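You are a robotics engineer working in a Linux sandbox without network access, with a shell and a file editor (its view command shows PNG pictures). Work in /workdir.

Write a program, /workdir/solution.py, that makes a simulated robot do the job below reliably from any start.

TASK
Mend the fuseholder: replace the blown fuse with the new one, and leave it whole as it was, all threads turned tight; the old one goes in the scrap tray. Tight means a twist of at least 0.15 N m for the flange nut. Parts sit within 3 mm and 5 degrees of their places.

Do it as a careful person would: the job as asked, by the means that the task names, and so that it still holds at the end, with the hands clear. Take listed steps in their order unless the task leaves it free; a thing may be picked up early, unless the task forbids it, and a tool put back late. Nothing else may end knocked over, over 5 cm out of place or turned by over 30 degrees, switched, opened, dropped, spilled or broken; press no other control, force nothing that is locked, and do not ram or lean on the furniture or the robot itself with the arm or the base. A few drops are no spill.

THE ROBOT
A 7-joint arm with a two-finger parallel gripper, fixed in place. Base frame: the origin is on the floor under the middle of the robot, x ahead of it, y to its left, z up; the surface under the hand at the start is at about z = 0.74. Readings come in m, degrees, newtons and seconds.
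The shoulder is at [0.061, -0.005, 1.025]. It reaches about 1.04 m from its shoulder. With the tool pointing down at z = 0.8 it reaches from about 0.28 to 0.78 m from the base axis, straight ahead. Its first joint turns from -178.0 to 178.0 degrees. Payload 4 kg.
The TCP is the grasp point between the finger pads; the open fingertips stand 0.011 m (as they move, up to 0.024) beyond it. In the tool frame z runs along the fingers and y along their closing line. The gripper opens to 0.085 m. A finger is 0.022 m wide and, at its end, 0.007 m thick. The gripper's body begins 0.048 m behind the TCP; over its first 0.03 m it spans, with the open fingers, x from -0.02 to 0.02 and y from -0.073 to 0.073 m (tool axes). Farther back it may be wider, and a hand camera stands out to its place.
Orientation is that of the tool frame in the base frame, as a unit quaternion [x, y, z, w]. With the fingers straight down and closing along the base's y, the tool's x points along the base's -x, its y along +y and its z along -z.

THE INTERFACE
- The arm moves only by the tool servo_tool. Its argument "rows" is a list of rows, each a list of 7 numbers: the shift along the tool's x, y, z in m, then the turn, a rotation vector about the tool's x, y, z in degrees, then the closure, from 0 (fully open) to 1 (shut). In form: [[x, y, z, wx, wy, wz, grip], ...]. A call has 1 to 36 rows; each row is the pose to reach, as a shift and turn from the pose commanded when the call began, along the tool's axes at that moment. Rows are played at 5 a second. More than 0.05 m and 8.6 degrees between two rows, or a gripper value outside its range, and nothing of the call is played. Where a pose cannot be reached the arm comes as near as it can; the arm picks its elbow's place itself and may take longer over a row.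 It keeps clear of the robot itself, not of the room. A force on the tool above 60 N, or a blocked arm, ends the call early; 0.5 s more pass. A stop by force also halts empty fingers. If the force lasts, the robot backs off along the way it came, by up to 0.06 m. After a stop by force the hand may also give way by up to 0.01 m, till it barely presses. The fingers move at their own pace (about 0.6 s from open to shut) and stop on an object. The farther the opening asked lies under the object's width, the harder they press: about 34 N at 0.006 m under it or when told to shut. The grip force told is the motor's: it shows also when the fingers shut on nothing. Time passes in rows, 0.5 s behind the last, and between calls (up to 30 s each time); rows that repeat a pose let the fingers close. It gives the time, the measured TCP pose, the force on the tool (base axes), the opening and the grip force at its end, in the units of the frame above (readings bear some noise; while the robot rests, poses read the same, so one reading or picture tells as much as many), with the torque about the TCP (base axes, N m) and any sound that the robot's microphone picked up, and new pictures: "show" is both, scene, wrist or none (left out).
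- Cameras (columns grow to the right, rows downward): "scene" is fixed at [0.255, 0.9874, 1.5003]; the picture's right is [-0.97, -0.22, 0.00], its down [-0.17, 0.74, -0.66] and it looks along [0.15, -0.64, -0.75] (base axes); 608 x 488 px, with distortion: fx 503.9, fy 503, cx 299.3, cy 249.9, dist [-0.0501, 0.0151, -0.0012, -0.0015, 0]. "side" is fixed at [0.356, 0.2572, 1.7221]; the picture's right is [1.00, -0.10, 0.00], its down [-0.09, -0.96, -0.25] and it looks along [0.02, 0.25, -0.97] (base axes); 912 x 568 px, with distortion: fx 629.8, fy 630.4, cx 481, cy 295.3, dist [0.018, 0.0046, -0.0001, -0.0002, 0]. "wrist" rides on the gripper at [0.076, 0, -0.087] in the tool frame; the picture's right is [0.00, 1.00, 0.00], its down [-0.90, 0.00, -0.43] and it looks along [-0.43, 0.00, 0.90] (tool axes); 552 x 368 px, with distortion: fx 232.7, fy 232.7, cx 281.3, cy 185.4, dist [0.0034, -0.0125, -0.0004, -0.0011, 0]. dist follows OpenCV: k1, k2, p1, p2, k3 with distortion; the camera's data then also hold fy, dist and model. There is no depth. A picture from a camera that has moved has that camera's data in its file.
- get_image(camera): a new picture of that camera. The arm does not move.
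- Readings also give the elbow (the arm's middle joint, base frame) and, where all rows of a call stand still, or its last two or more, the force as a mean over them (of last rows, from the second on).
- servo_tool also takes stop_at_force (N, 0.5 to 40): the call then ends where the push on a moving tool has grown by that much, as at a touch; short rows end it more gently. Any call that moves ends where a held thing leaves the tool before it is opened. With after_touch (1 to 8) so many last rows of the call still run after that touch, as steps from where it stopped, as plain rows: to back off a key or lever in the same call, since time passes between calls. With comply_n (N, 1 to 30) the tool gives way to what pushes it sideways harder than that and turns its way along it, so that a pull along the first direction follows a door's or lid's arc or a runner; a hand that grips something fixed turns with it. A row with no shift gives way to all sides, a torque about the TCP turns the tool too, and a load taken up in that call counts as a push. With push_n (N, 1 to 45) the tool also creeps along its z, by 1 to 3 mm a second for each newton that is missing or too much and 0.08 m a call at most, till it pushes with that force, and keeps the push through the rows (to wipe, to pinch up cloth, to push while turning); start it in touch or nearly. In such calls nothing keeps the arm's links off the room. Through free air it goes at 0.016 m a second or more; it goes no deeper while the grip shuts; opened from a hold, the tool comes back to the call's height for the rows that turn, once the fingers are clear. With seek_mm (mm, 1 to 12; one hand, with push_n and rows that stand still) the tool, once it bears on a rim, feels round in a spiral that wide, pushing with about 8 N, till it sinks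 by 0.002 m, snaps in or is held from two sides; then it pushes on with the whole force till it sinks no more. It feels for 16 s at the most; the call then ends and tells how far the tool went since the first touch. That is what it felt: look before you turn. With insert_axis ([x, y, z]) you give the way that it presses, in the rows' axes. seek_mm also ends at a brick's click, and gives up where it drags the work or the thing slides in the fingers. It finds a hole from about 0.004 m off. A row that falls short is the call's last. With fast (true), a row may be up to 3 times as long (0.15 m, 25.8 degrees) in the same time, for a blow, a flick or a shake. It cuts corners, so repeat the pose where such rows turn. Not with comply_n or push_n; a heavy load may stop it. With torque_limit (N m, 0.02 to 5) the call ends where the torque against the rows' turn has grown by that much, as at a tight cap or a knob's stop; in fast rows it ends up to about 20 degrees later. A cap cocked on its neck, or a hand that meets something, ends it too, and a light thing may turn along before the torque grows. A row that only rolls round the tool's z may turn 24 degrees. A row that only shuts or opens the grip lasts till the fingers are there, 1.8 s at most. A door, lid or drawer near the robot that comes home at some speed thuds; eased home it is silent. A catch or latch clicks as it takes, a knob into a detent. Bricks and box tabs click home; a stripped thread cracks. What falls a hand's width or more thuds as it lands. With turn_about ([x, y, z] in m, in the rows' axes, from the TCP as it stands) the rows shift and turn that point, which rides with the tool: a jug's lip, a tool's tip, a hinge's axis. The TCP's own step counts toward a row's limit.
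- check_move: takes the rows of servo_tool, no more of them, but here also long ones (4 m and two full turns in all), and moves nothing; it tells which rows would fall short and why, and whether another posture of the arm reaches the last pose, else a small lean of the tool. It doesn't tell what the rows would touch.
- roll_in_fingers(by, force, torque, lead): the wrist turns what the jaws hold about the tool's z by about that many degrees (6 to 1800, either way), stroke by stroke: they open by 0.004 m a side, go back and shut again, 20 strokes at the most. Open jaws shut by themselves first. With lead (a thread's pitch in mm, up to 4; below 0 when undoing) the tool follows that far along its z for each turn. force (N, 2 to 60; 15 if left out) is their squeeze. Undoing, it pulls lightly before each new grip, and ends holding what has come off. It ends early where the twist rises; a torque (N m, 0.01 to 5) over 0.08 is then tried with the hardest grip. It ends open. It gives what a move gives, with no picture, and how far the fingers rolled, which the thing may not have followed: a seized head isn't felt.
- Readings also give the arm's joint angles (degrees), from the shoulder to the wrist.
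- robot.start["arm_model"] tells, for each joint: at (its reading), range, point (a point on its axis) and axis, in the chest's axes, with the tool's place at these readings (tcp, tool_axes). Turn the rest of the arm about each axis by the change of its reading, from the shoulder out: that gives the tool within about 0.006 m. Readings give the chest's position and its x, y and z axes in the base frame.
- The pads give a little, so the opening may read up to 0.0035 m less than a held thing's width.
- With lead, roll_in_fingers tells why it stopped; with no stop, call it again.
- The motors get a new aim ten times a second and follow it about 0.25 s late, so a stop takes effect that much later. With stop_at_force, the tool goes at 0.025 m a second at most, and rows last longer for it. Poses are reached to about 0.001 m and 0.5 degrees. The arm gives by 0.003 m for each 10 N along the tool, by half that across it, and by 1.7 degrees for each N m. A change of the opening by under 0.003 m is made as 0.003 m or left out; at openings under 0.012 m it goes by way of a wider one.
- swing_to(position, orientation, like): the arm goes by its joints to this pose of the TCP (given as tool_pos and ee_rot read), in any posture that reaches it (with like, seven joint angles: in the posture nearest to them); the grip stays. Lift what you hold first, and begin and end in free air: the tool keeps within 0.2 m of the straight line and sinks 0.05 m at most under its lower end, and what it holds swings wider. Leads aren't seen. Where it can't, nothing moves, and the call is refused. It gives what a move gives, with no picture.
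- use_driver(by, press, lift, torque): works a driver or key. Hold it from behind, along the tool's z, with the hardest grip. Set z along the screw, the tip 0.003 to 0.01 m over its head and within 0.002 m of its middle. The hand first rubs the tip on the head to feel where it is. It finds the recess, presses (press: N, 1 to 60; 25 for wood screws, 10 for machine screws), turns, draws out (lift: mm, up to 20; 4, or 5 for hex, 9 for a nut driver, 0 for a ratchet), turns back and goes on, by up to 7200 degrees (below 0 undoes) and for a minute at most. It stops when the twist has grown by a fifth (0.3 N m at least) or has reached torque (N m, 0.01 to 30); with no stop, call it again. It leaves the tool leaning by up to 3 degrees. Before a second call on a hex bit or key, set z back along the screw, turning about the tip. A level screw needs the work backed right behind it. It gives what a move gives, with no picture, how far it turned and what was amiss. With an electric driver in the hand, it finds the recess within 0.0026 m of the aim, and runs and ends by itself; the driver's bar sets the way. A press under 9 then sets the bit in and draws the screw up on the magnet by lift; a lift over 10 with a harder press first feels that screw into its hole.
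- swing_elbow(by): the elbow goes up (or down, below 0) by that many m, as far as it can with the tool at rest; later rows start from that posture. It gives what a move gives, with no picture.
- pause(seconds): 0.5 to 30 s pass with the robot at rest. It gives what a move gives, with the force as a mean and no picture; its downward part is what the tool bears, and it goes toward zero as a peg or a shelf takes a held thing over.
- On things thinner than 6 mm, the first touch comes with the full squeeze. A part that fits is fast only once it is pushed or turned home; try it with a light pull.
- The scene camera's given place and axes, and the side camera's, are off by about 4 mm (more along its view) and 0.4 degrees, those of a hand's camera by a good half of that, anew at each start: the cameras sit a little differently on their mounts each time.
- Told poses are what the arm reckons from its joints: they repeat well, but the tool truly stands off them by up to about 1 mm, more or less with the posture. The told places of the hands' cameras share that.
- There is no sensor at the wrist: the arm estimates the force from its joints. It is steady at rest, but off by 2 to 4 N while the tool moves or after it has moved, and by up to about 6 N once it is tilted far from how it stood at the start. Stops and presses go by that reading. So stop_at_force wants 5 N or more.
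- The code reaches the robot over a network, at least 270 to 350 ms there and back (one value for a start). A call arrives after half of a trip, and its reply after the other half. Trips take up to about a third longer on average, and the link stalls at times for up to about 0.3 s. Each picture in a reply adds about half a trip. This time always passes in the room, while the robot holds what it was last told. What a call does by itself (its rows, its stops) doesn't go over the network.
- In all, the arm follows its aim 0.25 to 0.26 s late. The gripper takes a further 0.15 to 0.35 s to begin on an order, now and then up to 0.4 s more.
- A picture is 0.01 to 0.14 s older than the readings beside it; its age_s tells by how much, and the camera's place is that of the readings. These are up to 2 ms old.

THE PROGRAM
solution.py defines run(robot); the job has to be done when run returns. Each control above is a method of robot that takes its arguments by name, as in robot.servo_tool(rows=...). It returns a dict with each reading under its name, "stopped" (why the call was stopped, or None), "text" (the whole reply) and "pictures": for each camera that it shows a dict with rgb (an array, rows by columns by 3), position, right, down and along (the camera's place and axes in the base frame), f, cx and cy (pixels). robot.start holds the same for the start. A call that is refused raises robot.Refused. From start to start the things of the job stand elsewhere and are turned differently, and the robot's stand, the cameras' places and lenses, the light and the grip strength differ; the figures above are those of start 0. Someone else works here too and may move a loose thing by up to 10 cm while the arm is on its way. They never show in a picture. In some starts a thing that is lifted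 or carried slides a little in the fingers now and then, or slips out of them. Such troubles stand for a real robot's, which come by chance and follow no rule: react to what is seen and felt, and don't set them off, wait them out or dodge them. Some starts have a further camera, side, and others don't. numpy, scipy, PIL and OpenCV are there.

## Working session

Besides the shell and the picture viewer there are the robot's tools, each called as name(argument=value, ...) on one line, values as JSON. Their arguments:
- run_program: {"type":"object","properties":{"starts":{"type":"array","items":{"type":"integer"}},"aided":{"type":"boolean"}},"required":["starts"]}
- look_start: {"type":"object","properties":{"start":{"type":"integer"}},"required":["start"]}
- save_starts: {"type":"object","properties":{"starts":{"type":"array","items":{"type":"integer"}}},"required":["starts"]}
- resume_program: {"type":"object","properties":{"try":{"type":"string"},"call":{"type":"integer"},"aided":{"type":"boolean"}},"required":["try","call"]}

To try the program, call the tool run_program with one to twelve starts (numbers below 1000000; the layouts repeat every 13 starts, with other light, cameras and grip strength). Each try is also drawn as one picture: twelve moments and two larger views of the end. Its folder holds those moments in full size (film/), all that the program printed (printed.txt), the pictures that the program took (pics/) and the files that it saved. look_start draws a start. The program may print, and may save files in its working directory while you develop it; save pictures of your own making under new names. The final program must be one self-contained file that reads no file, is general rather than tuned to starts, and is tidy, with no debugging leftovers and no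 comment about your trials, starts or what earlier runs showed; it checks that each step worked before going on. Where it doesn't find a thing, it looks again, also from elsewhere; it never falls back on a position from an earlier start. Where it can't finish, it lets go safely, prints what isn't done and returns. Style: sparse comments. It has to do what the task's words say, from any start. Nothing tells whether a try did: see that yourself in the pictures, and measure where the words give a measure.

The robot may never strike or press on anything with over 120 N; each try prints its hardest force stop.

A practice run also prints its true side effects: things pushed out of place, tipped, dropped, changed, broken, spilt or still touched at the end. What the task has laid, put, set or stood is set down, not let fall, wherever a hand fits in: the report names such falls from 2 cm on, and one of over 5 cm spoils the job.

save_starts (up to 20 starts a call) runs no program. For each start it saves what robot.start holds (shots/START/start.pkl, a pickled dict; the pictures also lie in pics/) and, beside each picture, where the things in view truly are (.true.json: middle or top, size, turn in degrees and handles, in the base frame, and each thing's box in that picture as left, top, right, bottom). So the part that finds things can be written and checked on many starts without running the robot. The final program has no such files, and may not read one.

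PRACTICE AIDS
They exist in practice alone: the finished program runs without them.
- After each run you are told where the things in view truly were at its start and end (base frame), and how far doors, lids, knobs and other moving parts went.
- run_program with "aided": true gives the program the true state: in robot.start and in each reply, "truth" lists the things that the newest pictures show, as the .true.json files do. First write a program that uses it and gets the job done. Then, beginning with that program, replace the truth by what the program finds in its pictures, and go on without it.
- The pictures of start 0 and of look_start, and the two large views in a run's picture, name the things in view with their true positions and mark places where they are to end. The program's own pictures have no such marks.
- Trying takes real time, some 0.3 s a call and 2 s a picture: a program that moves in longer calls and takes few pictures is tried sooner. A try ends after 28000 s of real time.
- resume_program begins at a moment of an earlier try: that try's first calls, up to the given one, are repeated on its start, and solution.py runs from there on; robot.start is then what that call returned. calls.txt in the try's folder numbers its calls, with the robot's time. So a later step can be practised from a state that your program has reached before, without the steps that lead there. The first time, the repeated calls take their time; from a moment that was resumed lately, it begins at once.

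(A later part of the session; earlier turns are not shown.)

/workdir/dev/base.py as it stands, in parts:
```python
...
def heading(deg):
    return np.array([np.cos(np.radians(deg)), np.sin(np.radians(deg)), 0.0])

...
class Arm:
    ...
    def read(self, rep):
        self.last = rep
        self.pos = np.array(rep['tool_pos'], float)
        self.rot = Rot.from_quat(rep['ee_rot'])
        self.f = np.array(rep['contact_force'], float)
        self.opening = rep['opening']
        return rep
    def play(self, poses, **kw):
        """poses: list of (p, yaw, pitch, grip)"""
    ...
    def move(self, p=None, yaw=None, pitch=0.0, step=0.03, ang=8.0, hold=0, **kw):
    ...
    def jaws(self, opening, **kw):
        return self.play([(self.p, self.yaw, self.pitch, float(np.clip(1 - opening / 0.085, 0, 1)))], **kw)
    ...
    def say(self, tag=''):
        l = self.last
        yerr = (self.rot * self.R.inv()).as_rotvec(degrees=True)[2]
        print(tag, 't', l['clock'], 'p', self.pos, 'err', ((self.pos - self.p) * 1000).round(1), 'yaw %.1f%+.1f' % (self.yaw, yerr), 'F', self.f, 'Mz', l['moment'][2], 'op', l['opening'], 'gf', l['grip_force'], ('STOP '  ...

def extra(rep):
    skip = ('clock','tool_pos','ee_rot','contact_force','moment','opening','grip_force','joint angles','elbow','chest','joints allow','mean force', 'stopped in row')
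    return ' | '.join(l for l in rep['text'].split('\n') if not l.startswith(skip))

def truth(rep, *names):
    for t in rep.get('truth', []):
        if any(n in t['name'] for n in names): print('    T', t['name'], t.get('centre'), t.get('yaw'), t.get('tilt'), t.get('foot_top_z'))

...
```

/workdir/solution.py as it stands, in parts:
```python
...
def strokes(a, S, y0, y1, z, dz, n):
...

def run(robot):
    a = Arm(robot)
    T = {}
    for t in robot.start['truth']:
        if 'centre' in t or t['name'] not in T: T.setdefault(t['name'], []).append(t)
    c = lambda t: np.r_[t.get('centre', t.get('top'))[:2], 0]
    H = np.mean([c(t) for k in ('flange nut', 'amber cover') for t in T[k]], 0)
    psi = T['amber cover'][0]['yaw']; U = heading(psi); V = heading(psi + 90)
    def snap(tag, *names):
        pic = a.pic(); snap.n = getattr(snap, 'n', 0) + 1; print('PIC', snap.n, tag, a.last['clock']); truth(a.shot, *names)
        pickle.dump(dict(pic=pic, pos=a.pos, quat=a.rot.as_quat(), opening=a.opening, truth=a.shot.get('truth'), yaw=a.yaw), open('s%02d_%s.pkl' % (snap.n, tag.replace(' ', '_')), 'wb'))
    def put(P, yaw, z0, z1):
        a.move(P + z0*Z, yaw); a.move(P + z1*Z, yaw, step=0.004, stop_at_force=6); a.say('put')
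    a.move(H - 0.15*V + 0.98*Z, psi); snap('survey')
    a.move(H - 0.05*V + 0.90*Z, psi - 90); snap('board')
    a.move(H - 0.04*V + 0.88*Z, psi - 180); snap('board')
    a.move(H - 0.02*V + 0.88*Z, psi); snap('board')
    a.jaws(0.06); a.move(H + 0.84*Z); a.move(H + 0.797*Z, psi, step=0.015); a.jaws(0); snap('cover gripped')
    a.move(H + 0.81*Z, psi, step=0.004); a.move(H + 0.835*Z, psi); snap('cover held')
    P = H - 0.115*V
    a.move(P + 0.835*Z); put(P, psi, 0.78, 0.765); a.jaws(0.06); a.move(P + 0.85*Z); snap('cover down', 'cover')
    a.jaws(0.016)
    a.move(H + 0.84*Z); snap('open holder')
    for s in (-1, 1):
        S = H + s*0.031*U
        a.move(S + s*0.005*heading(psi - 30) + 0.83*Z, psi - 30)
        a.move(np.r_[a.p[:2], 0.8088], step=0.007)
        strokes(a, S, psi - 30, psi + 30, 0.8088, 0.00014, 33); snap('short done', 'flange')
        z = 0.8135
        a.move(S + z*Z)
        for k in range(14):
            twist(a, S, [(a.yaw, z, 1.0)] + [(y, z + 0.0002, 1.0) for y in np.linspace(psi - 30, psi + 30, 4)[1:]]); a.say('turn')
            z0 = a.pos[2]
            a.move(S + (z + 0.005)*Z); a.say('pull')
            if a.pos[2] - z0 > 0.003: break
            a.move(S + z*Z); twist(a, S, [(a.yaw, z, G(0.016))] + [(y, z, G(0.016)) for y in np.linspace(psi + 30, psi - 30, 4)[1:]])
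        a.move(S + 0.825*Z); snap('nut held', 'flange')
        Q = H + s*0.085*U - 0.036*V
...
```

run_program(starts=[0,5,12], aided=true)

```text
start 0: the program ran to its end; ended at 388 s after 138 calls; force stops 0; side effects: fu new is still touched; picture: runs/016_start0/film.png
truly, at the start (base frame, m): new fuse middle [0.316, 0.624, 0.747], turned -154.0 degrees; flange nut middle [0.413, 0.485, 0.784], turned -45.0 degrees; flange nut middle [0.457, 0.441, 0.784], turned -45.0 degrees; amber cover middle [0.435, 0.463, 0.783], turned -45.0 degrees; blown fuse middle [0.435, 0.463, 0.781], turned -45.0 degrees; scrap tray top [0.588, 0.244, 0.744], turned -36.0 degrees; nut driver middle [0.661, 0.371, 0.807], turned -45.0 degrees; scrap tray middle [0.588, 0.244, 0.751], turned -36.0 degrees
truly, at the end (base frame, m): new fuse middle [0.436, 0.462, 0.81], turned 135.0 degrees; flange nut middle [0.349, 0.498, 0.76], turned -15.0 degrees; flange nut middle [0.469, 0.378, 0.76], turned -15.0 degrees; amber cover middle [0.354, 0.382, 0.758], turned -45.0 degrees; blown fuse middle [0.588, 0.244, 0.751], turned -36.0 degrees; scrap tray top [0.588, 0.244, 0.744], turned -36.0 degrees; nut driver middle [0.661, 0.371, 0.807], turned -45.0 degrees; scrap tray middle [0.588, 0.244, 0.751], turned -36.0 degrees; leaflet middle [0.684, 0.691, 0.873], turned -60.0 degrees
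 op 0.0101 gf 33.6  
turn t 320.9 p [0.4569 0.4413 0.8132] err [-0.   0.2 -0.5] yaw -15.0-0.1 F [ 1.2 -0.3  0. ] Mz -0.02 op 0.0101 gf 33.5  
pull t 321.9 p [0.4569 0.4413 0.8132] err [-0.   0.2 -5.3] yaw -15.0-0.2 F [ 2.4  2.1 -9. ] Mz -0.05 op 0.0101 gf 33.8  
turn t 327.2 p [0.4568 0.4416 0.8134] err [-0.1  0.5 -0.3] yaw -15.0+0.3 F [-0.9  0.   0.9] Mz -0.06 op 0.0101 gf 33.6  
pull t 328.2 p [0.4569 0.4416 0.8134] err [-0.   0.5 -5.1] yaw -15.0+0.2 F [ 0.6  2.2 -8.5] Mz -0.01 op 0.0101 gf 33.9  
turn t 333.5 p [0.4568 0.4413 0.8138] err [-0.1  0.2  0.1] yaw -15.0+0.1 F [-0.2 -1.  -0.6] Mz -0.13 op 0.0101 gf 33.6  
pull t 334.5 p [0.4566 0.4412 0.8182] err [-0.3  0.1 -0.3] yaw -15.0-0.1 F [ 0.4 -0.4 -0.1] Mz -0.2 op 0.0101 gf 33.5  
PIC 14 nut held 335.5
    T flange nut [0.349, 0.498, 0.76] -15.0 0 [0.755, 0.765]
    T flange nut [0.456, 0.441, 0.802] 15.0 1 [0.796, 0.807]
put t 340.4 p [0.4696 0.3773 0.7835] err [-0.  -0.1  0. ] yaw -45.0+0.3 F [0.1 0.3 0. ] Mz 0.17 op 0.0101 gf 34.1 STOP stopped in row 4: the force on the tool changed by as much a 
PIC 15 nut put 340.4
PIC 16 nut down 343.2
    T flange nut [0.349, 0.498, 0.76] -15.0 0 [0.755, 0.765]
    T flange nut [0.469, 0.378, 0.76] -15.0 0 [0.755, 0.765]
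PIC 17 no nuts 348.8
 t 350.9 p [0.4345 0.4623 0.8027] err [-0.5 -0.7 -0.3] yaw -45.0-0.2 F [ 0.5  0.7 -0.4] Mz 0.05 op 0.0399 gf 0.1  
fuse t 352.5 p [0.4349 0.4625 0.8031] err [-0.1 -0.5  0.1] yaw -45.0-0.2 F [ 0.4  1.1 -0.2] Mz 0.03 op 0.0221 gf 33.4  
PIC 18 old gripped 352.5
 t 354.9 p [0.4345 0.4625 0.8256] err [-0.5 -0.5  0.6] yaw -45.0-0.3 F [ 0.2  1.4 -1.3] Mz -0.03 op 0.0221 gf 33.3  
PIC 19 old held 354.9
    T blown fuse [0.434, 0.463, 0.803] -45.0 0 [0.796, 0.81]
PIC 20 over tray 359.0
put t 362.2 p [0.5879 0.2441 0.7731] err [-0.1  0.1  0. ] yaw -36.0-0.2 F [0.3 0.4 0.7] Mz 0.09 op 0.0221 gf 33.6 STOP stopped in row 4: the force on the tool changed by as much a 
PIC 21 in tray 365.1
    T blown fuse [0.588, 0.244, 0.751] -36.0 0 [0.744, 0.758]
PIC 22 empty holder 369.4
PIC 23 new fuse 375.9
    T new fuse [0.316, 0.624, 0.747] -154.0 0 [0.74, 0.754]
PIC 24 new fuse 378.4
    T new fuse [0.316, 0.624, 0.747] -154.0 0 [0.74, 0.754]
new t 382.9 p [0.3151 0.624  0.7674] err [-0.9  0.   0.4] yaw 26.0+0.0 F [ 0.3  0.  -0.4] Mz 0.09 op 0.0221 gf 33.8  
PIC 25 new gripped 382.9
PIC 26 new held 384.7
    T new fuse [0.317, 0.625, 0.81] -154.0 0 [0.803, 0.817]
PIC 27 new over 387.8
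    T new fuse [0.436, 0.462, 0.81] 135.0 0 [0.803, 0.817]

start 5: the program ran to its end; ended at 397 s after 138 calls; force stops 0; side effects: fu new is still touched; picture: runs/016_start5/film.png
truly, at the start (base frame, m): new fuse middle [0.55, 0.341, 0.747], turned 136.0 degrees; flange nut middle [0.585, 0.1, 0.784], turned -90.0 degrees; flange nut middle [0.585, 0.039, 0.784], turned -90.0 degrees; amber cover middle [0.585, 0.07, 0.783], turned -90.0 degrees; blown fuse middle [0.585, 0.07, 0.781], turned -90.0 degrees; scrap tray top [0.458, -0.119, 0.744], turned -65.0 degrees; scrap tray middle [0.458, -0.119, 0.751], turned -65.0 degrees; nut driver middle [0.68, -0.155, 0.807], turned -90.0 degrees
truly, at the end (base frame, m): new fuse middle [0.585, 0.069, 0.81], turned 90.0 degrees; flange nut middle [0.549, 0.155, 0.76], turned -60.0 degrees; flange nut middle [0.549, -0.015, 0.76], turned -60.0 degrees; amber cover middle [0.471, 0.07, 0.758], turned -90.0 degrees; blown fuse middle [0.459, -0.12, 0.751], turned -65.0 degrees; scrap tray top [0.458, -0.119, 0.744], turned -65.0 degrees; scrap tray middle [0.458, -0.119, 0.751], turned -65.0 degrees; nut driver middle [0.68, -0.155, 0.807], turned -90.0 degrees; leaflet middle [0.937, -0.015, 0.873], turned -101.0 degrees
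 0.13 op 0.0099 gf 36.3  
turn t 326.1 p [0.5855 0.0383 0.8135] err [ 0.5 -0.4 -0.2] yaw -60.0+0.3 F [-0.7  1.3 -1. ] Mz 0.03 op 0.0099 gf 36.6  
pull t 327.2 p [0.5856 0.0383 0.8135] err [ 0.6 -0.4 -5. ] yaw -60.0-0.0 F [  2.4   1.3 -11.2] Mz 0.02 op 0.0099 gf 36.6  
turn t 332.5 p [0.5853 0.0387 0.8132] err [ 0.3  0.  -0.5] yaw -60.0-0.1 F [-1.7  1.3  0.3] Mz 0.04 op 0.0099 gf 37.4  
pull t 333.6 p [0.5853 0.0387 0.8132] err [ 0.3  0.  -5.3] yaw -60.0-0.1 F [  1.    1.2 -10. ] Mz 0.04 op 0.0099 gf 37.0  
turn t 339.1 p [0.5852 0.0382 0.8136] err [ 0.2 -0.5 -0.1] yaw -60.0-0.3 F [-0.3  0.3 -1. ] Mz 0.04 op 0.0099 gf 36.6  
pull t 340.2 p [0.5852 0.0383 0.8177] err [ 0.2 -0.4 -0.8] yaw -60.0-0.3 F [ 1.1 -1.8  0. ] Mz 0.02 op 0.0099 gf 37.0  
PIC 14 nut held 341.3
    T flange nut [0.549, 0.155, 0.76] -60.0 0 [0.755, 0.765]
    T flange nut [0.585, 0.039, 0.801] -30.0 0 [0.796, 0.806]
put t 346.6 p [ 0.5493 -0.0152  0.7841] err [0.3 0.1 0. ] yaw -90.0-0.1 F [0.4 0.2 0.1] Mz 0.01 op 0.0099 gf 37.3 STOP stopped in row 4: the force on the tool changed by as much a 
PIC 15 nut put 346.6
PIC 16 nut down 349.6
    T flange nut [0.549, 0.155, 0.76] -60.0 0 [0.755, 0.765]
    T flange nut [0.549, -0.015, 0.76] -60.0 0 [0.755, 0.765]
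PIC 17 no nuts 355.7
 t 358.0 p [0.5848 0.0692 0.8027] err [-0.2 -0.5 -0.3] yaw -90.0-0.2 F [-0.9  1.9  0.5] Mz 0.1 op 0.04 gf 0.1  
fuse t 359.7 p [0.5855 0.0702 0.803 ] err [0.5 0.5 0. ] yaw -90.0-0.2 F [-1.5  2.8  0.8] Mz 0.05 op 0.0221 gf 37.0  
PIC 18 old gripped 359.7
 t 362.3 p [0.5847 0.0697 0.8245] err [-0.3  0.  -0.5] yaw -90.0-0.2 F [-1.4  0.2 -0.8] Mz 0.01 op 0.0221 gf 36.9  
PIC 19 old held 362.3
    T blown fuse [0.585, 0.07, 0.803] -90.0 0 [0.796, 0.81]
PIC 20 over tray 366.4
put t 370.6 p [ 0.4589 -0.12    0.773 ] err [ 0.9 -1.   0. ] yaw -65.0-0.3 F [-1.2  0.2 -0.5] Mz 0.04 op 0.0221 gf 37.0 STOP stopped in row 4: the force on the tool changed by as much a 
PIC 21 in tray 374.5
    T blown fuse [0.459, -0.12, 0.751] -65.0 0 [0.744, 0.758]
PIC 22 empty holder 378.8
PIC 23 new fuse 384.9
    T new fuse [0.55, 0.341, 0.747] 136.0 0 [0.74, 0.754]
PIC 24 new fuse 386.8
    T new fuse [0.55, 0.341, 0.747] 136.0 0 [0.74, 0.754]
new t 391.2 p [0.5501 0.3407 0.7674] err [ 0.1 -0.3  0.4] yaw -44.0+0.2 F [-0.5 -0.6  0.1] Mz 0.04 op 0.0221 gf 36.4  
PIC 25 new gripped 391.2
PIC 26 new held 393.2
    T new fuse [0.55, 0.341, 0.81] 136.0 0 [0.803, 0.817]
PIC 27 new over 396.6
    T new fuse [0.585, 0.069, 0.81] 90.0 0 [0.803, 0.817]

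start 12: the program ran to its end; ended at 421 s after 138 calls; force stops 0; side effects: fu new is still touched; picture: runs/016_start12/film.png
truly, at the start (base frame, m): new fuse middle [0.46, 0.289, 0.747], turned -93.0 degrees; flange nut middle [0.59, 0.449, 0.784], turned -45.0 degrees; flange nut middle [0.633, 0.406, 0.784], turned -45.0 degrees; amber cover middle [0.612, 0.428, 0.783], turned -45.0 degrees; blown fuse middle [0.612, 0.428, 0.781], turned -45.0 degrees; scrap tray top [0.688, 0.163, 0.744], turned -37.0 degrees
truly, at the end (base frame, m): new fuse middle [0.611, 0.428, 0.81], turned -45.0 degrees; flange nut middle [0.527, 0.462, 0.76], turned -15.0 degrees; flange nut middle [0.646, 0.343, 0.76], turned -15.0 degrees; amber cover middle [0.53, 0.346, 0.758], turned -45.0 degrees; blown fuse middle [0.688, 0.163, 0.751], turned -37.0 degrees; scrap tray top [0.688, 0.163, 0.744], turned -37.0 degrees; nut driver middle [0.838, 0.336, 0.807], turned -45.0 degrees; leaflet middle [0.738, 0.674, 0.873], turned -48.0 degrees; scrap tray middle [0.688, 0.163, 0.751], turned -37.0 degrees
.2 -0.6 -8.4] Mz 0.06 op 0.0099 gf 36.1  
turn t 349.3 p [0.6343 0.406  0.8135] err [ 0.7  0.3 -0.2] yaw -15.0-0.2 F [-1.6  0.6 -1.6] Mz 0.0 op 0.0099 gf 35.6  
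pull t 350.4 p [0.6343 0.406  0.8136] err [ 0.7  0.3 -4.9] yaw -15.0-0.2 F [ 0.   1.2 -9.3] Mz -0.01 op 0.0099 gf 35.6  
turn t 356.1 p [0.6343 0.406  0.8131] err [ 0.7  0.3 -0.6] yaw -15.0+0.1 F [-2.3  0.7 -1.2] Mz 0.11 op 0.0099 gf 36.3  
pull t 357.1 p [0.6343 0.406  0.8131] err [ 0.7  0.3 -5.4] yaw -15.0-0.1 F [-0.1  1.8 -8.8] Mz 0.1 op 0.0099 gf 35.6  
turn t 362.8 p [0.6341 0.4056 0.8132] err [ 0.5 -0.1 -0.5] yaw -15.0-0.1 F [-1.8  0.9  1.2] Mz 0.09 op 0.0099 gf 36.0  
pull t 363.8 p [0.634  0.4059 0.8188] err [0.4 0.2 0.3] yaw -15.0-0.2 F [-3.1 -0.6 -0.9] Mz 0.09 op 0.0099 gf 36.0  
PIC 14 nut held 364.8
    T flange nut [0.527, 0.462, 0.76] -15.0 0 [0.755, 0.765]
    T flange nut [0.633, 0.406, 0.802] 15.0 0 [0.796, 0.807]
put t 369.8 p [0.6471 0.3419 0.7833] err [ 0.8 -0.2  0. ] yaw -45.0+0.1 F [-1.9  0.7  2.1] Mz 0.01 op 0.0099 gf 35.7 STOP stopped in row 4: the force on the tool changed by as much a 
PIC 15 nut put 369.8
PIC 16 nut down 372.8
    T flange nut [0.527, 0.462, 0.76] -15.0 0 [0.755, 0.765]
    T flange nut [0.646, 0.343, 0.76] -15.0 0 [0.755, 0.765]
PIC 17 no nuts 380.4
 t 382.5 p [0.6114 0.4274 0.8024] err [-0.3 -0.3 -0.6] yaw -45.0-0.0 F [-2.2 -2.4  1.7] Mz 0.08 op 0.04 gf 0.1  
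fuse t 384.1 p [0.6117 0.4276 0.8032] err [ 0.  -0.1  0.2] yaw -45.0+0.1 F [-1.9 -1.9  3.1] Mz 0.07 op 0.0221 gf 35.5  
PIC 18 old gripped 384.1
 t 386.7 p [0.6119 0.4277 0.8252] err [0.2 0.  0.2] yaw -45.0+0.1 F [-1.1 -1.6 -1.1] Mz 0.02 op 0.0221 gf 35.4  
PIC 19 old held 386.7
    T blown fuse [0.612, 0.428, 0.803] -45.0 0 [0.795, 0.81]
PIC 20 over tray 391.1
put t 394.7 p [0.6887 0.163  0.7732] err [0.7 0.  0. ] yaw -37.0+0.2 F [-3.2  0.5  1.2] Mz 0.2 op 0.0221 gf 35.7 STOP stopped in row 5: the force on the tool changed by as much a 
PIC 21 in tray 397.6
    T blown fuse [0.688, 0.163, 0.751] -37.0 0 [0.744, 0.758]
PIC 22 empty holder 402.2
PIC 23 new fuse 408.2
    T new fuse [0.46, 0.289, 0.747] -93.0 0 [0.74, 0.754]
PIC 24 new fuse 410.8
    T new fuse [0.46, 0.289, 0.747] -93.0 0 [0.74, 0.754]
new t 415.3 p [0.4602 0.289  0.767 ] err [0.2 0.  0. ] yaw -93.0+0.1 F [-1.9 -0.6  1.9] Mz 0.17 op 0.0221 gf 36.2  
PIC 25 new gripped 415.3
PIC 26 new held 417.4
    T new fuse [0.46, 0.289, 0.81] -93.0 0 [0.803, 0.817]
PIC 27 new over 420.2
    T new fuse [0.611, 0.428, 0.81] -45.0 0 [0.803, 0.817]
```

```bash
cd /workdir; ls runs | tail -3
```

```text
016_start0
016_start12
016_start5
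```

```bash
cd /workdir
cp solution.py dev/explore1.py
cat > dev/snaps.py <<'EOF'
import sys, pickle, glob
from PIL import Image, ImageDraw
# usage: snaps.py cols scale crop files...
cols, sc = int(sys.argv[1]), float(sys.argv[2]); crop = tuple(int(v) for v in sys.argv[3].split(','))
ims=[]
for f in sys.argv[4:]:
    d=pickle.load(open(f,'rb')); m=Image.fromarray(d['pic']['rgb']).crop(crop)
    m=m.resize((int(m.width*sc),int(m.height*sc)),Image.BICUBIC)
    ImageDraw.Draw(m).text((3,3),'/'.join(f.split('/')[-2:]),fill=(255,0,255)); ims.append(m)
w,h=ims[0].size
W=Image.new('RGB',(w*cols,h*((len(ims)+cols-1)//cols)))
for i,m in enumerate(ims): W.paste(m,(i%cols*w,i//cols*h))
W.save('/tmp/m.png')
EOF
python3 dev/snaps.py 4 0.9 0,0,552,368 runs/016_start5/s{01,02,03,04,05,06,07,08}*.pkl runs/016_start12/s{01,20,23,27}*.pkl
```

```text
(no output)
```

View /tmp/m.png

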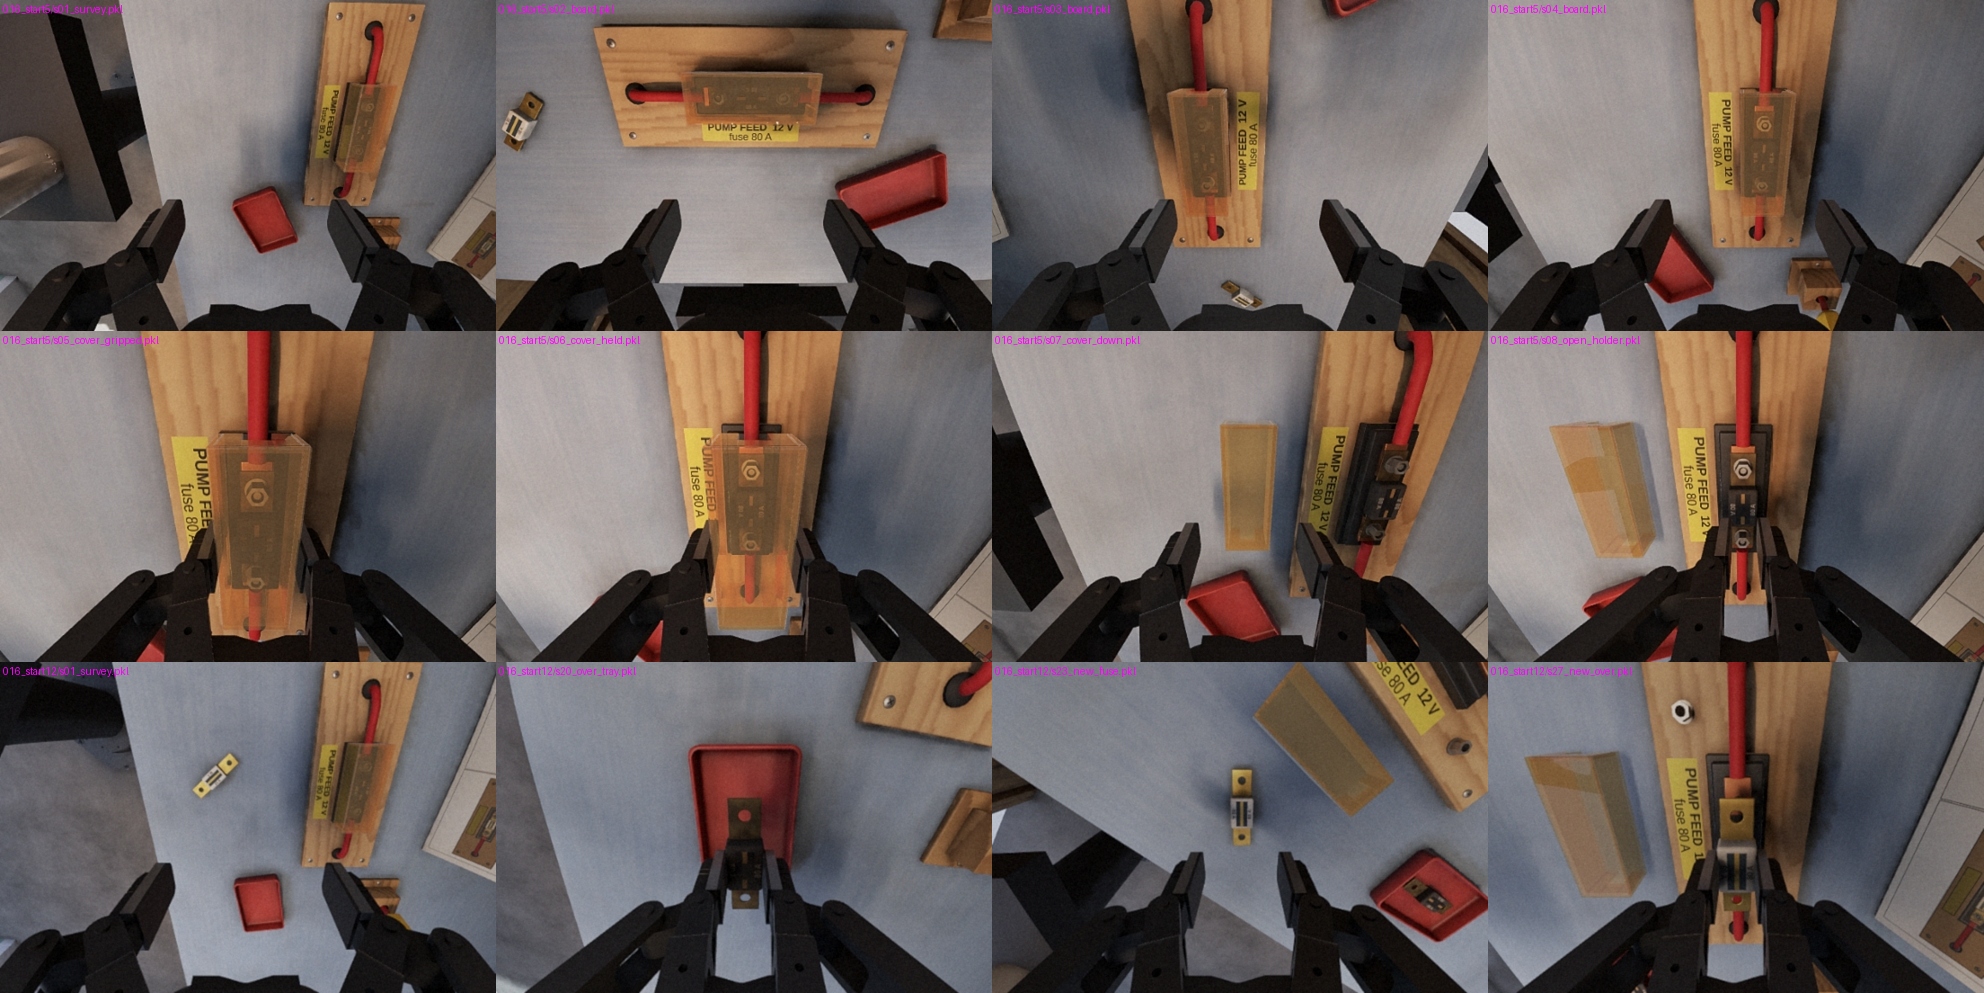

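```bash
cd /workdir; python3 dev/snaps.py 4 2.5 186,70,376,290 runs/016_start0/s{22,27,16,24}*.pkl runs/016_start5/s{22,27,12,26}*.pkl
```

```text
(no output)
```

View /tmp/m.png

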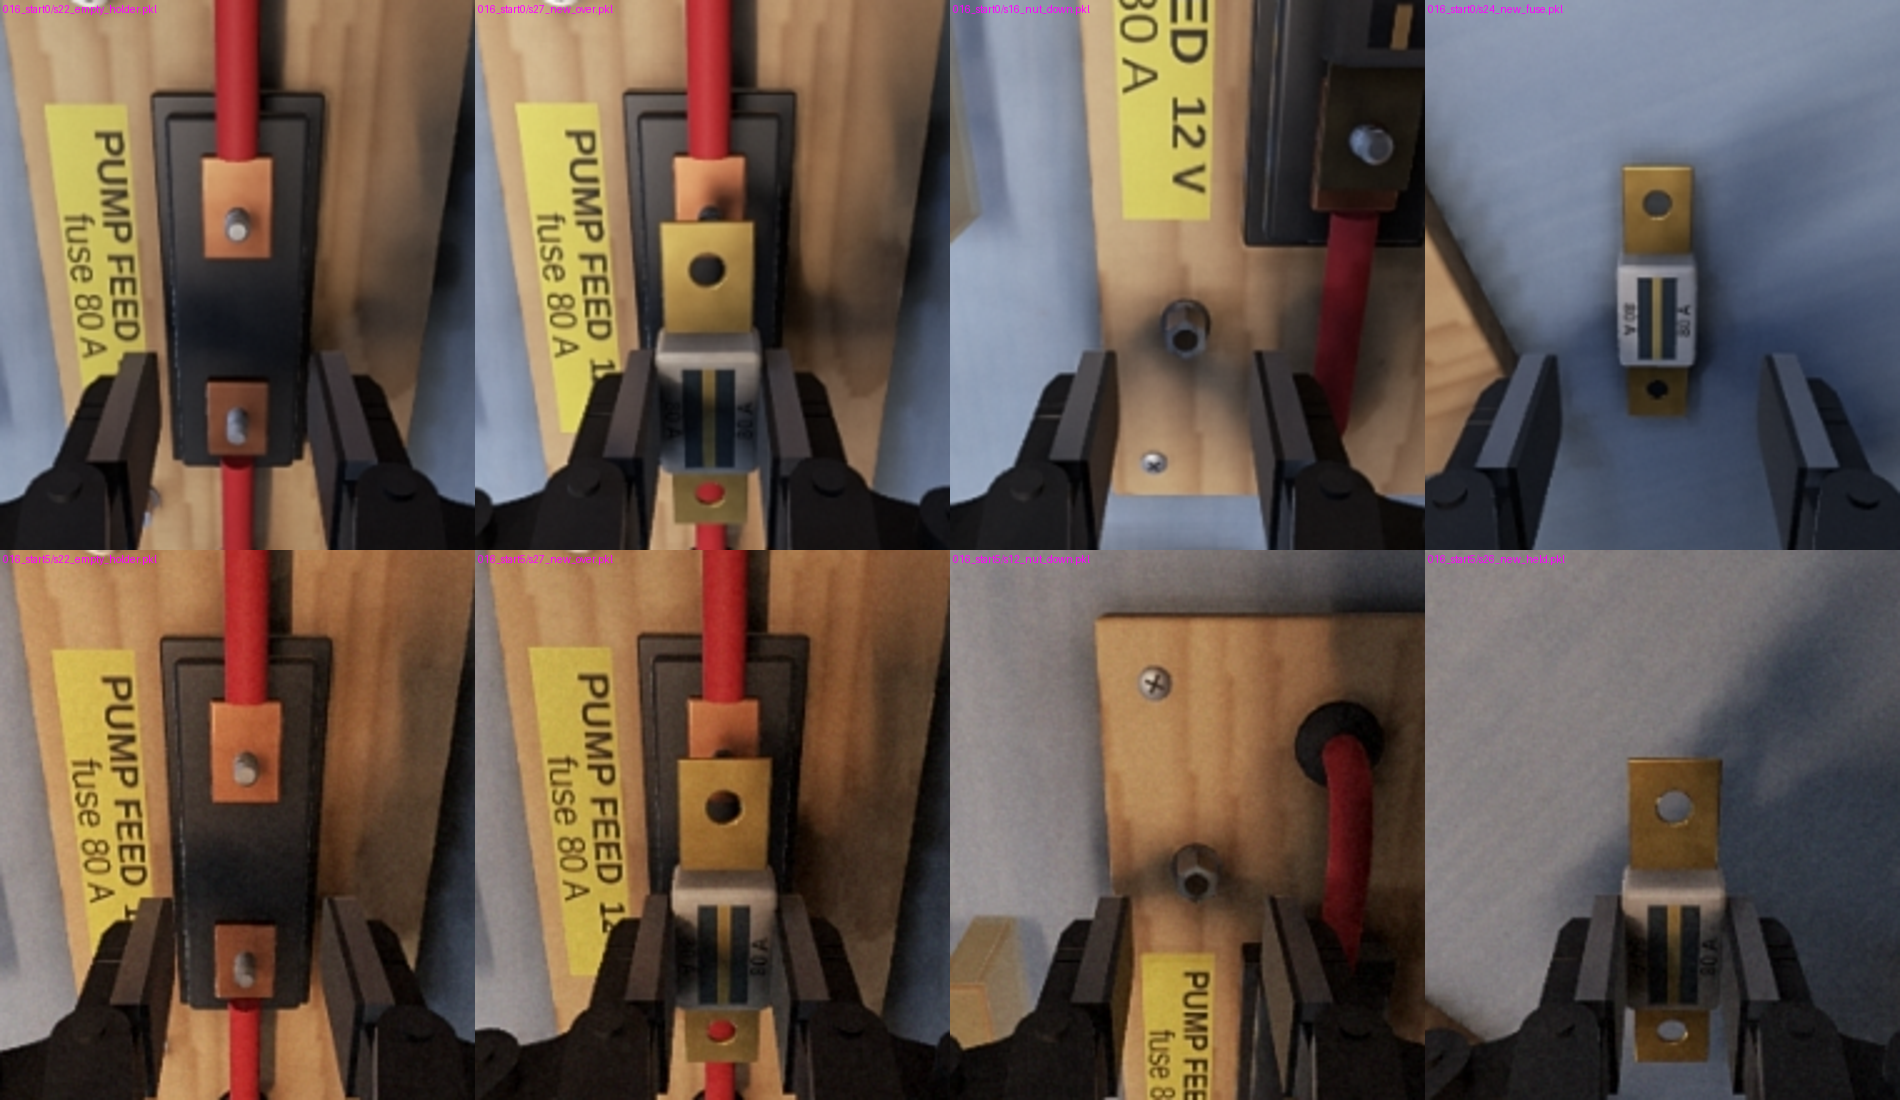

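```bash
cd /workdir; python3 - <<'EOF'
s=open('dev/explore1.py').read()
s=s[:s.index("def run(robot):")]
open('dev/base.py','w').write(s)
s+='''
def run(robot):
    a = Arm(robot)
    H = np.array([0.585, 0.0697, 0]); psi = -90; U = heading(psi); V = heading(psi+90)
    def snap(tag, *names):
        pic = a.pic(); snap.n = getattr(snap, 'n', 30) + 1; print('PIC', snap.n, tag, a.last['clock']); truth(a.shot, *names)
        pickle.dump(dict(pic=pic, pos=a.pos, quat=a.rot.as_quat(), opening=a.opening, truth=a.shot.get('truth'), yaw=a.yaw), open('s%02d_%s.pkl' % (snap.n, tag.replace(' ', '_')), 'wb'))
    for du, dv in ((-2.5,0),(-1.8,0),(-1.2,0),(-.6,0),(0,0),(.6,0),(1.2,0),(1.8,0),(2.5,0),(0,-2),(0,-1.3),(0,1.3),(0,2),(0,0)):
        P = H + du*U/1000 + dv*V/1000
        a.move(P + 0.816*Z, psi, step=0.008); b = a.pos.copy()
        a.move(P + 0.799*Z, step=0.003, stop_at_force=6)
        print('fuse', du, dv, 'above %.1f %.1f' % ((b-H)@U*1000, (b-H)@V*1000), 'end %.1f %.1f %.4f' % ((a.pos-H)@U*1000, (a.pos-H)@V*1000, a.pos[2]), a.f)
        if (du, dv) == (2.5, 0): snap('fuse on studs', 'new')
        if (du,dv) != (0,0) or dv == 0 and snap.__dict__.get('once', 0) == 0: a.move(np.r_[a.p[:2], 0.816], step=0.008)
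        if (du,dv) == (0,0): snap.once = 1
    a.jaws(0.034); a.move(H + 0.84*Z); snap('fuse in', 'new')
    C = H - 0.1145*V
    a.jaws(0.06); a.move(C + 0.84*Z); snap('cover on table')
    a.move(C + 0.772*Z, step=0.015); a.jaws(0); a.move(C + 0.835*Z); snap('cover held', 'cover')
    a.move(H + 0.835*Z); snap('cover over', 'cover')
    for du, dv in ((-3,0),(-2,0),(-1,0),(1,0),(2,0),(3,0),(0,-3),(0,-2),(0,-1),(0,1),(0,2),(0,3),(0,0)):
        P = H + du*U/1000 + dv*V/1000
        a.move(P + 0.815*Z, psi, step=0.008); b = a.pos.copy()
        a.move(P + 0.793*Z, step=0.003, stop_at_force=6)
        print('cover', du, dv, 'above %.1f %.1f' % ((b-H)@U*1000, (b-H)@V*1000), 'end %.1f %.1f %.4f' % ((a.pos-H)@U*1000, (a.pos-H)@V*1000, a.pos[2]), a.f, extra(a.last))
        if (du,dv) != (0,0): a.move(np.r_[a.p[:2], 0.815], step=0.008); print('      ', extra(a.last))
    for k in range(5):
        a.move(a.p - 0.002*Z); a.say('push')
    a.move(a.p + 0.008*Z); a.jaws(0.06); a.move(H + 0.86*Z); snap('cover on', 'cover')
'''
open('solution.py','w').write(s)
EOF
```

```text
(no output)
```

resume_program(try="016_start5", call=138, aided=true)

```text
start 5: the program ran to its end; ended at 539 s after 101 calls; force stops 0; side effects: none; picture: runs/017_start5/film.png
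truly, at the start (base frame, m): new fuse middle [0.55, 0.341, 0.747], turned 136.0 degrees; flange nut middle [0.585, 0.1, 0.784], turned -90.0 degrees; flange nut middle [0.585, 0.039, 0.784], turned -90.0 degrees; amber cover middle [0.585, 0.07, 0.783], turned -90.0 degrees; blown fuse middle [0.585, 0.07, 0.781], turned -90.0 degrees; scrap tray top [0.458, -0.119, 0.744], turned -65.0 degrees; scrap tray middle [0.458, -0.119, 0.751], turned -65.0 degrees; nut driver middle [0.68, -0.155, 0.807], turned -90.0 degrees
truly, at the end (base frame, m): new fuse middle [0.586, 0.07, 0.781], turned 90.0 degrees; flange nut middle [0.549, 0.155, 0.76], turned -60.0 degrees; flange nut middle [0.549, -0.015, 0.76], turned -60.0 degrees; amber cover middle [0.585, 0.07, 0.784], turned -90.0 degrees; blown fuse middle [0.459, -0.12, 0.751], turned -65.0 degrees; scrap tray top [0.458, -0.119, 0.744], turned -65.0 degrees; nut driver middle [0.68, -0.155, 0.807], turned -90.0 degrees; scrap tray middle [0.458, -0.119, 0.751], turned -65.0 degrees; leaflet middle [0.937, -0.015, 0.873], turned -101.0 degrees
.6 0 above -0.1 1.3 end -0.1 0.6 0.8013 [-1.2  1.1  1.3]
fuse 1.2 0 above 0.1 0.2 end -0.1 0.6 0.8013 [-0.5  0.   2.9]
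fuse 1.8 0 above 1.4 1.1 end 0.1 0.6 0.8013 [-1.   1.1  0.4]
fuse 2.5 0 above 1.6 0.8 end 2.2 0.7 0.8121 [-0.5 -0.1  0.9]
PIC 31 fuse on studs 435.3
    T new fuse [0.586, 0.068, 0.792] 90.0 0 [0.784, 0.799]
fuse 0 -2 above -0.9 -1.4 end -0.0 -0.7 0.8013 [0.1 1.  1.2]
fuse 0 -1.3 above -1.0 -0.7 end -0.2 0.0 0.8023 [-0.4 -0.2  4.5]
fuse 0 1.3 above -0.4 2.3 end -0.3 2.1 0.8128 [-1.2  0.5  0.5]
fuse 0 2 above -0.4 2.1 end -0.2 2.1 0.8128 [-2.5 -0.2  0.7]
fuse 0 0 above 0.2 0.9 end -0.2 0.7 0.8024 [-1.1 -0.1  0.4]
PIC 32 fuse in 459.6
    T new fuse [0.586, 0.07, 0.781] 90.0 0 [0.774, 0.788]
PIC 33 cover on table 463.4
PIC 34 cover held 469.3
    T amber cover [0.471, 0.069, 0.822] -90.0 0 [0.803, 0.84]
PIC 35 cover over 471.6
    T amber cover [0.586, 0.069, 0.818] -90.0 0 [0.8, 0.836]
cover -3 0 above -3.4 0.2 end -1.6 0.2 0.8018 [-1.6 -2.8  2.6] 
       
cover -2 0 above -1.9 1.0 end -1.5 0.3 0.8017 [-2.2  0.2  2.2] 
       
cover -1 0 above -0.8 0.7 end -1.4 0.5 0.8016 [-0.9 -0.4  2.2] 
       
cover 1 0 above 0.7 0.6 end -0.6 0.4 0.8016 [-1.9  0.6  1.5] 
       
cover 2 0 above 2.2 0.8 end 1.2 0.8 0.8077 [-0.3  0.3 -0.1] 
       
cover 3 0 above 2.1 0.6 end 1.8 0.6 0.8080 [-2.1  0.   0.2] 
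       
cover 0 -3 above -0.7 -1.6 end -1.0 -0.6 0.8019 [2.7 1.2 1. ] 
       
cover 0 -2 above -0.6 -1.8 end -0.9 -0.4 0.8022 [ 0.6 -0.5  1.1] 
       
cover 0 -1 above -0.7 -0.4 end -0.7 0.3 0.8017 [-1.8  0.6  0.8] 
       
cover 0 1 above 0.1 1.8 end -0.3 1.1 0.8058 [-3.5 -0.3 -0.1] 
       
cover 0 2 above -0.4 2.9 end -0.7 2.9 0.8084 [-0.9  1.3  0.5] 
       
cover 0 3 above -0.2 3.5 end -0.8 3.2 0.8083 [-2.  -0.1  1.3] 
       
cover 0 0 above -0.9 0.9 end -0.7 0.3 0.8019 [-1.8  0.2  0.9] 
push t 530.1 p [0.5856 0.0705 0.8018] err [0.6 0.8 1.9] yaw -90.0-0.0 F [-3.6  0.7  4.6] Mz -0.06 op 0.0432 gf 36.6  
push t 531.1 p [0.5856 0.0706 0.8017] err [0.6 0.9 3.8] yaw -90.0-0.0 F [-3.8 -0.3  8. ] Mz -0.04 op 0.0432 gf 37.0  
push t 532.2 p [0.5857 0.0707 0.8017] err [0.7 1.  5.8] yaw -90.0-0.0 F [-4.7 -0.6 11.4] Mz -0.02 op 0.0432 gf 37.0  
push t 533.3 p [0.5857 0.0708 0.8016] err [0. 0. 0.] yaw -90.0-0.0 F [-5.9 -1.  15.2] Mz -0.04 op 0.0432 gf 37.0  
push t 534.4 p [0.5857 0.0708 0.8016] err [0. 0. 2.] yaw -90.0-0.0 F [-6.9 -1.4 18.6] Mz -0.01 op 0.0432 gf 36.8  
PIC 36 cover on 538.6
    T amber cover [0.585, 0.07, 0.784] -90.0 0 [0.766, 0.802]
```

```bash
cd /workdir; d=$(ls -d runs/* | tail -1); cut -c1-150 $d/printed.txt | grep -v '^ *$' | head -32;  tail -1 $d/calls.txt
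```

```text
fuse -2.5 0 above -3.5 0.6 end -3.0 0.9 0.8120 [-1.5 -1.2  1.8]
fuse -1.8 0 above -2.1 0.1 end -2.1 0.3 0.8120 [-1.1  0.2  0.5]
fuse -1.2 0 above -1.2 1.3 end -1.8 0.2 0.8119 [-0.6  1.5  0.4]
fuse -0.6 0 above -0.9 0.9 end -0.1 0.5 0.8014 [-2.7 -3.   4.5]
fuse 0 0 above -0.9 0.5 end -0.6 0.9 0.8042 [-0.8 -0.9 -0.6]
fuse 0.6 0 above -0.1 1.3 end -0.1 0.6 0.8013 [-1.2  1.1  1.3]
fuse 1.2 0 above 0.1 0.2 end -0.1 0.6 0.8013 [-0.5  0.   2.9]
fuse 1.8 0 above 1.4 1.1 end 0.1 0.6 0.8013 [-1.   1.1  0.4]
fuse 2.5 0 above 1.6 0.8 end 2.2 0.7 0.8121 [-0.5 -0.1  0.9]
PIC 31 fuse on studs 435.3
    T new fuse [0.586, 0.068, 0.792] 90.0 0 [0.784, 0.799]
fuse 0 -2 above -0.9 -1.4 end -0.0 -0.7 0.8013 [0.1 1.  1.2]
fuse 0 -1.3 above -1.0 -0.7 end -0.2 0.0 0.8023 [-0.4 -0.2  4.5]
fuse 0 1.3 above -0.4 2.3 end -0.3 2.1 0.8128 [-1.2  0.5  0.5]
fuse 0 2 above -0.4 2.1 end -0.2 2.1 0.8128 [-2.5 -0.2  0.7]
fuse 0 0 above 0.2 0.9 end -0.2 0.7 0.8024 [-1.1 -0.1  0.4]
PIC 32 fuse in 459.6
    T new fuse [0.586, 0.07, 0.781] 90.0 0 [0.774, 0.788]
PIC 33 cover on table 463.4
PIC 34 cover held 469.3
    T amber cover [0.471, 0.069, 0.822] -90.0 0 [0.803, 0.84]
PIC 35 cover over 471.6
    T amber cover [0.586, 0.069, 0.818] -90.0 0 [0.8, 0.836]
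cover -3 0 above -3.4 0.2 end -1.6 0.2 0.8018 [-1.6 -2.8  2.6] 
cover -2 0 above -1.9 1.0 end -1.5 0.3 0.8017 [-2.2  0.2  2.2] 
cover -1 0 above -0.8 0.7 end -1.4 0.5 0.8016 [-0.9 -0.4  2.2] 
cover 1 0 above 0.7 0.6 end -0.6 0.4 0.8016 [-1.9  0.6  1.5] 
cover 2 0 above 2.2 0.8 end 1.2 0.8 0.8077 [-0.3  0.3 -0.1] 
cover 3 0 above 2.1 0.6 end 1.8 0.6 0.8080 [-2.1  0.   0.2] 
cover 0 -3 above -0.7 -1.6 end -1.0 -0.6 0.8019 [2.7 1.2 1. ] 
cover 0 -2 above -0.6 -1.8 end -0.9 -0.4 0.8022 [ 0.6 -0.5  1.1] 
cover 0 -1 above -0.7 -0.4 end -0.7 0.3 0.8017 [-1.8  0.6  0.8] 
239 539.0 s get_image
```

```bash
cd /workdir
cat dev/base.py > solution.py; cat >> solution.py <<'EOF'
def run(robot):
    a = Arm(robot)
    H = np.array([0.585, 0.0697, 0])
    a.jaws(0); a.move(H + 0.832*Z); a.move(H + 0.81*Z, step=0.003, stop_at_force=6); a.say('touch')
    for k in range(11):
        a.play([(a.p - 0.002*Z, a.yaw, 0, 1.0)]); a.p = a.p.copy(); a.say('push')
        if 'heard' in a.last['text']: break
    a.read(robot.servo_tool(rows=[[0,0,-0.03,0,0,0,1]])); a.pic(); truth(a.shot, 'cover')
EOF
```

```text
(no output)
```

resume_program(try="017_start5", call=239, aided=true)

```text
start 5: the program ran to its end; ended at 554 s after 12 calls; force stops 0; side effects: none; picture: runs/018_start5/film.png
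truly, at the start (base frame, m): new fuse middle [0.55, 0.341, 0.747], turned 136.0 degrees; flange nut middle [0.585, 0.1, 0.784], turned -90.0 degrees; flange nut middle [0.585, 0.039, 0.784], turned -90.0 degrees; amber cover middle [0.585, 0.07, 0.783], turned -90.0 degrees; blown fuse middle [0.585, 0.07, 0.781], turned -90.0 degrees; scrap tray top [0.458, -0.119, 0.744], turned -65.0 degrees; scrap tray middle [0.458, -0.119, 0.751], turned -65.0 degrees; nut driver middle [0.68, -0.155, 0.807], turned -90.0 degrees
truly, at the end (base frame, m): new fuse middle [0.586, 0.07, 0.781], turned 90.0 degrees; flange nut middle [0.549, 0.155, 0.76], turned -60.0 degrees; flange nut middle [0.549, -0.015, 0.76], turned -60.0 degrees; amber cover middle [0.585, 0.07, 0.783], turned -90.0 degrees; blown fuse middle [0.459, -0.12, 0.751], turned -65.0 degrees; scrap tray top [0.458, -0.119, 0.744], turned -65.0 degrees; nut driver middle [0.68, -0.155, 0.807], turned -90.0 degrees; scrap tray middle [0.458, -0.119, 0.751], turned -65.0 degrees; leaflet middle [0.937, -0.015, 0.873], turned -101.0 degrees
touch t 544.2 p [0.5854 0.0699 0.8261] err [0.4 0.2 0. ] yaw -90.1-0.0 F [-0.8  0.7  0. ] Mz 0.02 op 0.0 gf 26.7 STOP stopped in row 5: the force on the tool changed by as much a 
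push t 545.3 p [0.5854 0.0699 0.826 ] err [0.4 0.2 1.9] yaw -90.1-0.0 F [-1.4  0.6  2.8] Mz 0.03 op 0.0 gf 27.2  
push t 546.4 p [0.5855 0.0699 0.8259] err [0.5 0.2 3.8] yaw -90.1-0.0 F [-2.5  0.2  6.2] Mz 0.02 op 0.0 gf 26.4  
push t 547.4 p [0.5855 0.0699 0.8258] err [0.5 0.2 5.7] yaw -90.1-0.0 F [-3.6 -0.1  9.7] Mz 0.02 op 0.0 gf 27.1  
push t 548.5 p [0.5855 0.0699 0.8257] err [0. 0. 0.] yaw -90.1-0.1 F [-4.7 -0.3 13.3] Mz 0.04 op 0.0 gf 27.1  
push t 549.5 p [0.5853 0.0699 0.8254] err [-0.2  0.   1.7] yaw -90.1-0.1 F [-5.6 -0.7 16.6] Mz 0.05 op 0.0 gf 26.5  
push t 550.6 p [0.5854 0.07   0.8251] err [-0.1  0.1  3.4] yaw -90.1-0.0 F [-4.7  0.4 19. ] Mz 0.02 op 0.0 gf 26.6  
push t 551.7 p [0.585  0.0697 0.8245] err [-0.5 -0.2  4.8] yaw -90.1+0.1 F [-7.  -0.9 21.6] Mz 0.02 op 0.0 gf 26.9  heard: snap
    T amber cover [0.585, 0.07, 0.783] -90.0 0 [0.765, 0.801]
```

```bash
cd /workdir
cat > dev/rect.py <<'EOF'
import numpy as np, cv2, pickle, sys
def proj(p, X):
    A=np.array([p['right'],p['down'],p['along']]); q=(X-p['position'])@A.T
    x,y=q[...,0]/q[...,2],q[...,1]/q[...,2]; k1,k2,p1,p2,k3=p['dist']; r=x*x+y*y; s=1+k1*r+k2*r*r
    return np.stack([p['f']*(x*s+2*p1*x*y+p2*(r+2*x*x))+p['cx'],p['fy']*(y*s+p1*(r+2*y*y)+2*p2*x*y)+p['cy']],-1)
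def rect(f,H,psi,z,ur,vr,res):
    p=pickle.load(open(f,'rb'))['pic']
    c,s=np.cos(np.radians(psi)),np.sin(np.radians(psi))
    u,v=np.meshgrid(np.arange(*ur,res),np.arange(vr[1],vr[0],-res))
    X=np.stack([H[0]+(c*u-s*v)/1000,H[1]+(s*u+c*v)/1000,0*u+z],-1)
    q=proj(p,X).astype('f4'); im=cv2.remap(p['rgb'],q[...,0],q[...,1],cv2.INTER_CUBIC)
    for g in range(-200,201,10):
        x=int(round((g-ur[0])/res)); y=int(round((vr[1]-g)/res))
        if 0<=x<im.shape[1]: im[::8,x]=(0,255,255); cv2.putText(im,str(g),(x-10,10),0,0.35,(255,0,255))
        if 0<=y<im.shape[0]: im[y,::8]=(0,255,255); cv2.putText(im,str(g),(0,y),0,0.35,(255,0,255))
    return im
if __name__=='__main__':
    H=(0.585,0.0697)
    a=rect('runs/016_start5/s02_board.pkl',H,-90,0.755,(-170,170),(-70,70),0.2)
    b=rect('runs/016_start5/s22_empty_holder.pkl',H,-90,0.765,(-85,85),(-30,30),0.1)
    cv2.imwrite('/tmp/m.png',np.vstack([a,b])[...,::-1])
EOF
python3 dev/rect.py
```

```text
(no output)
```

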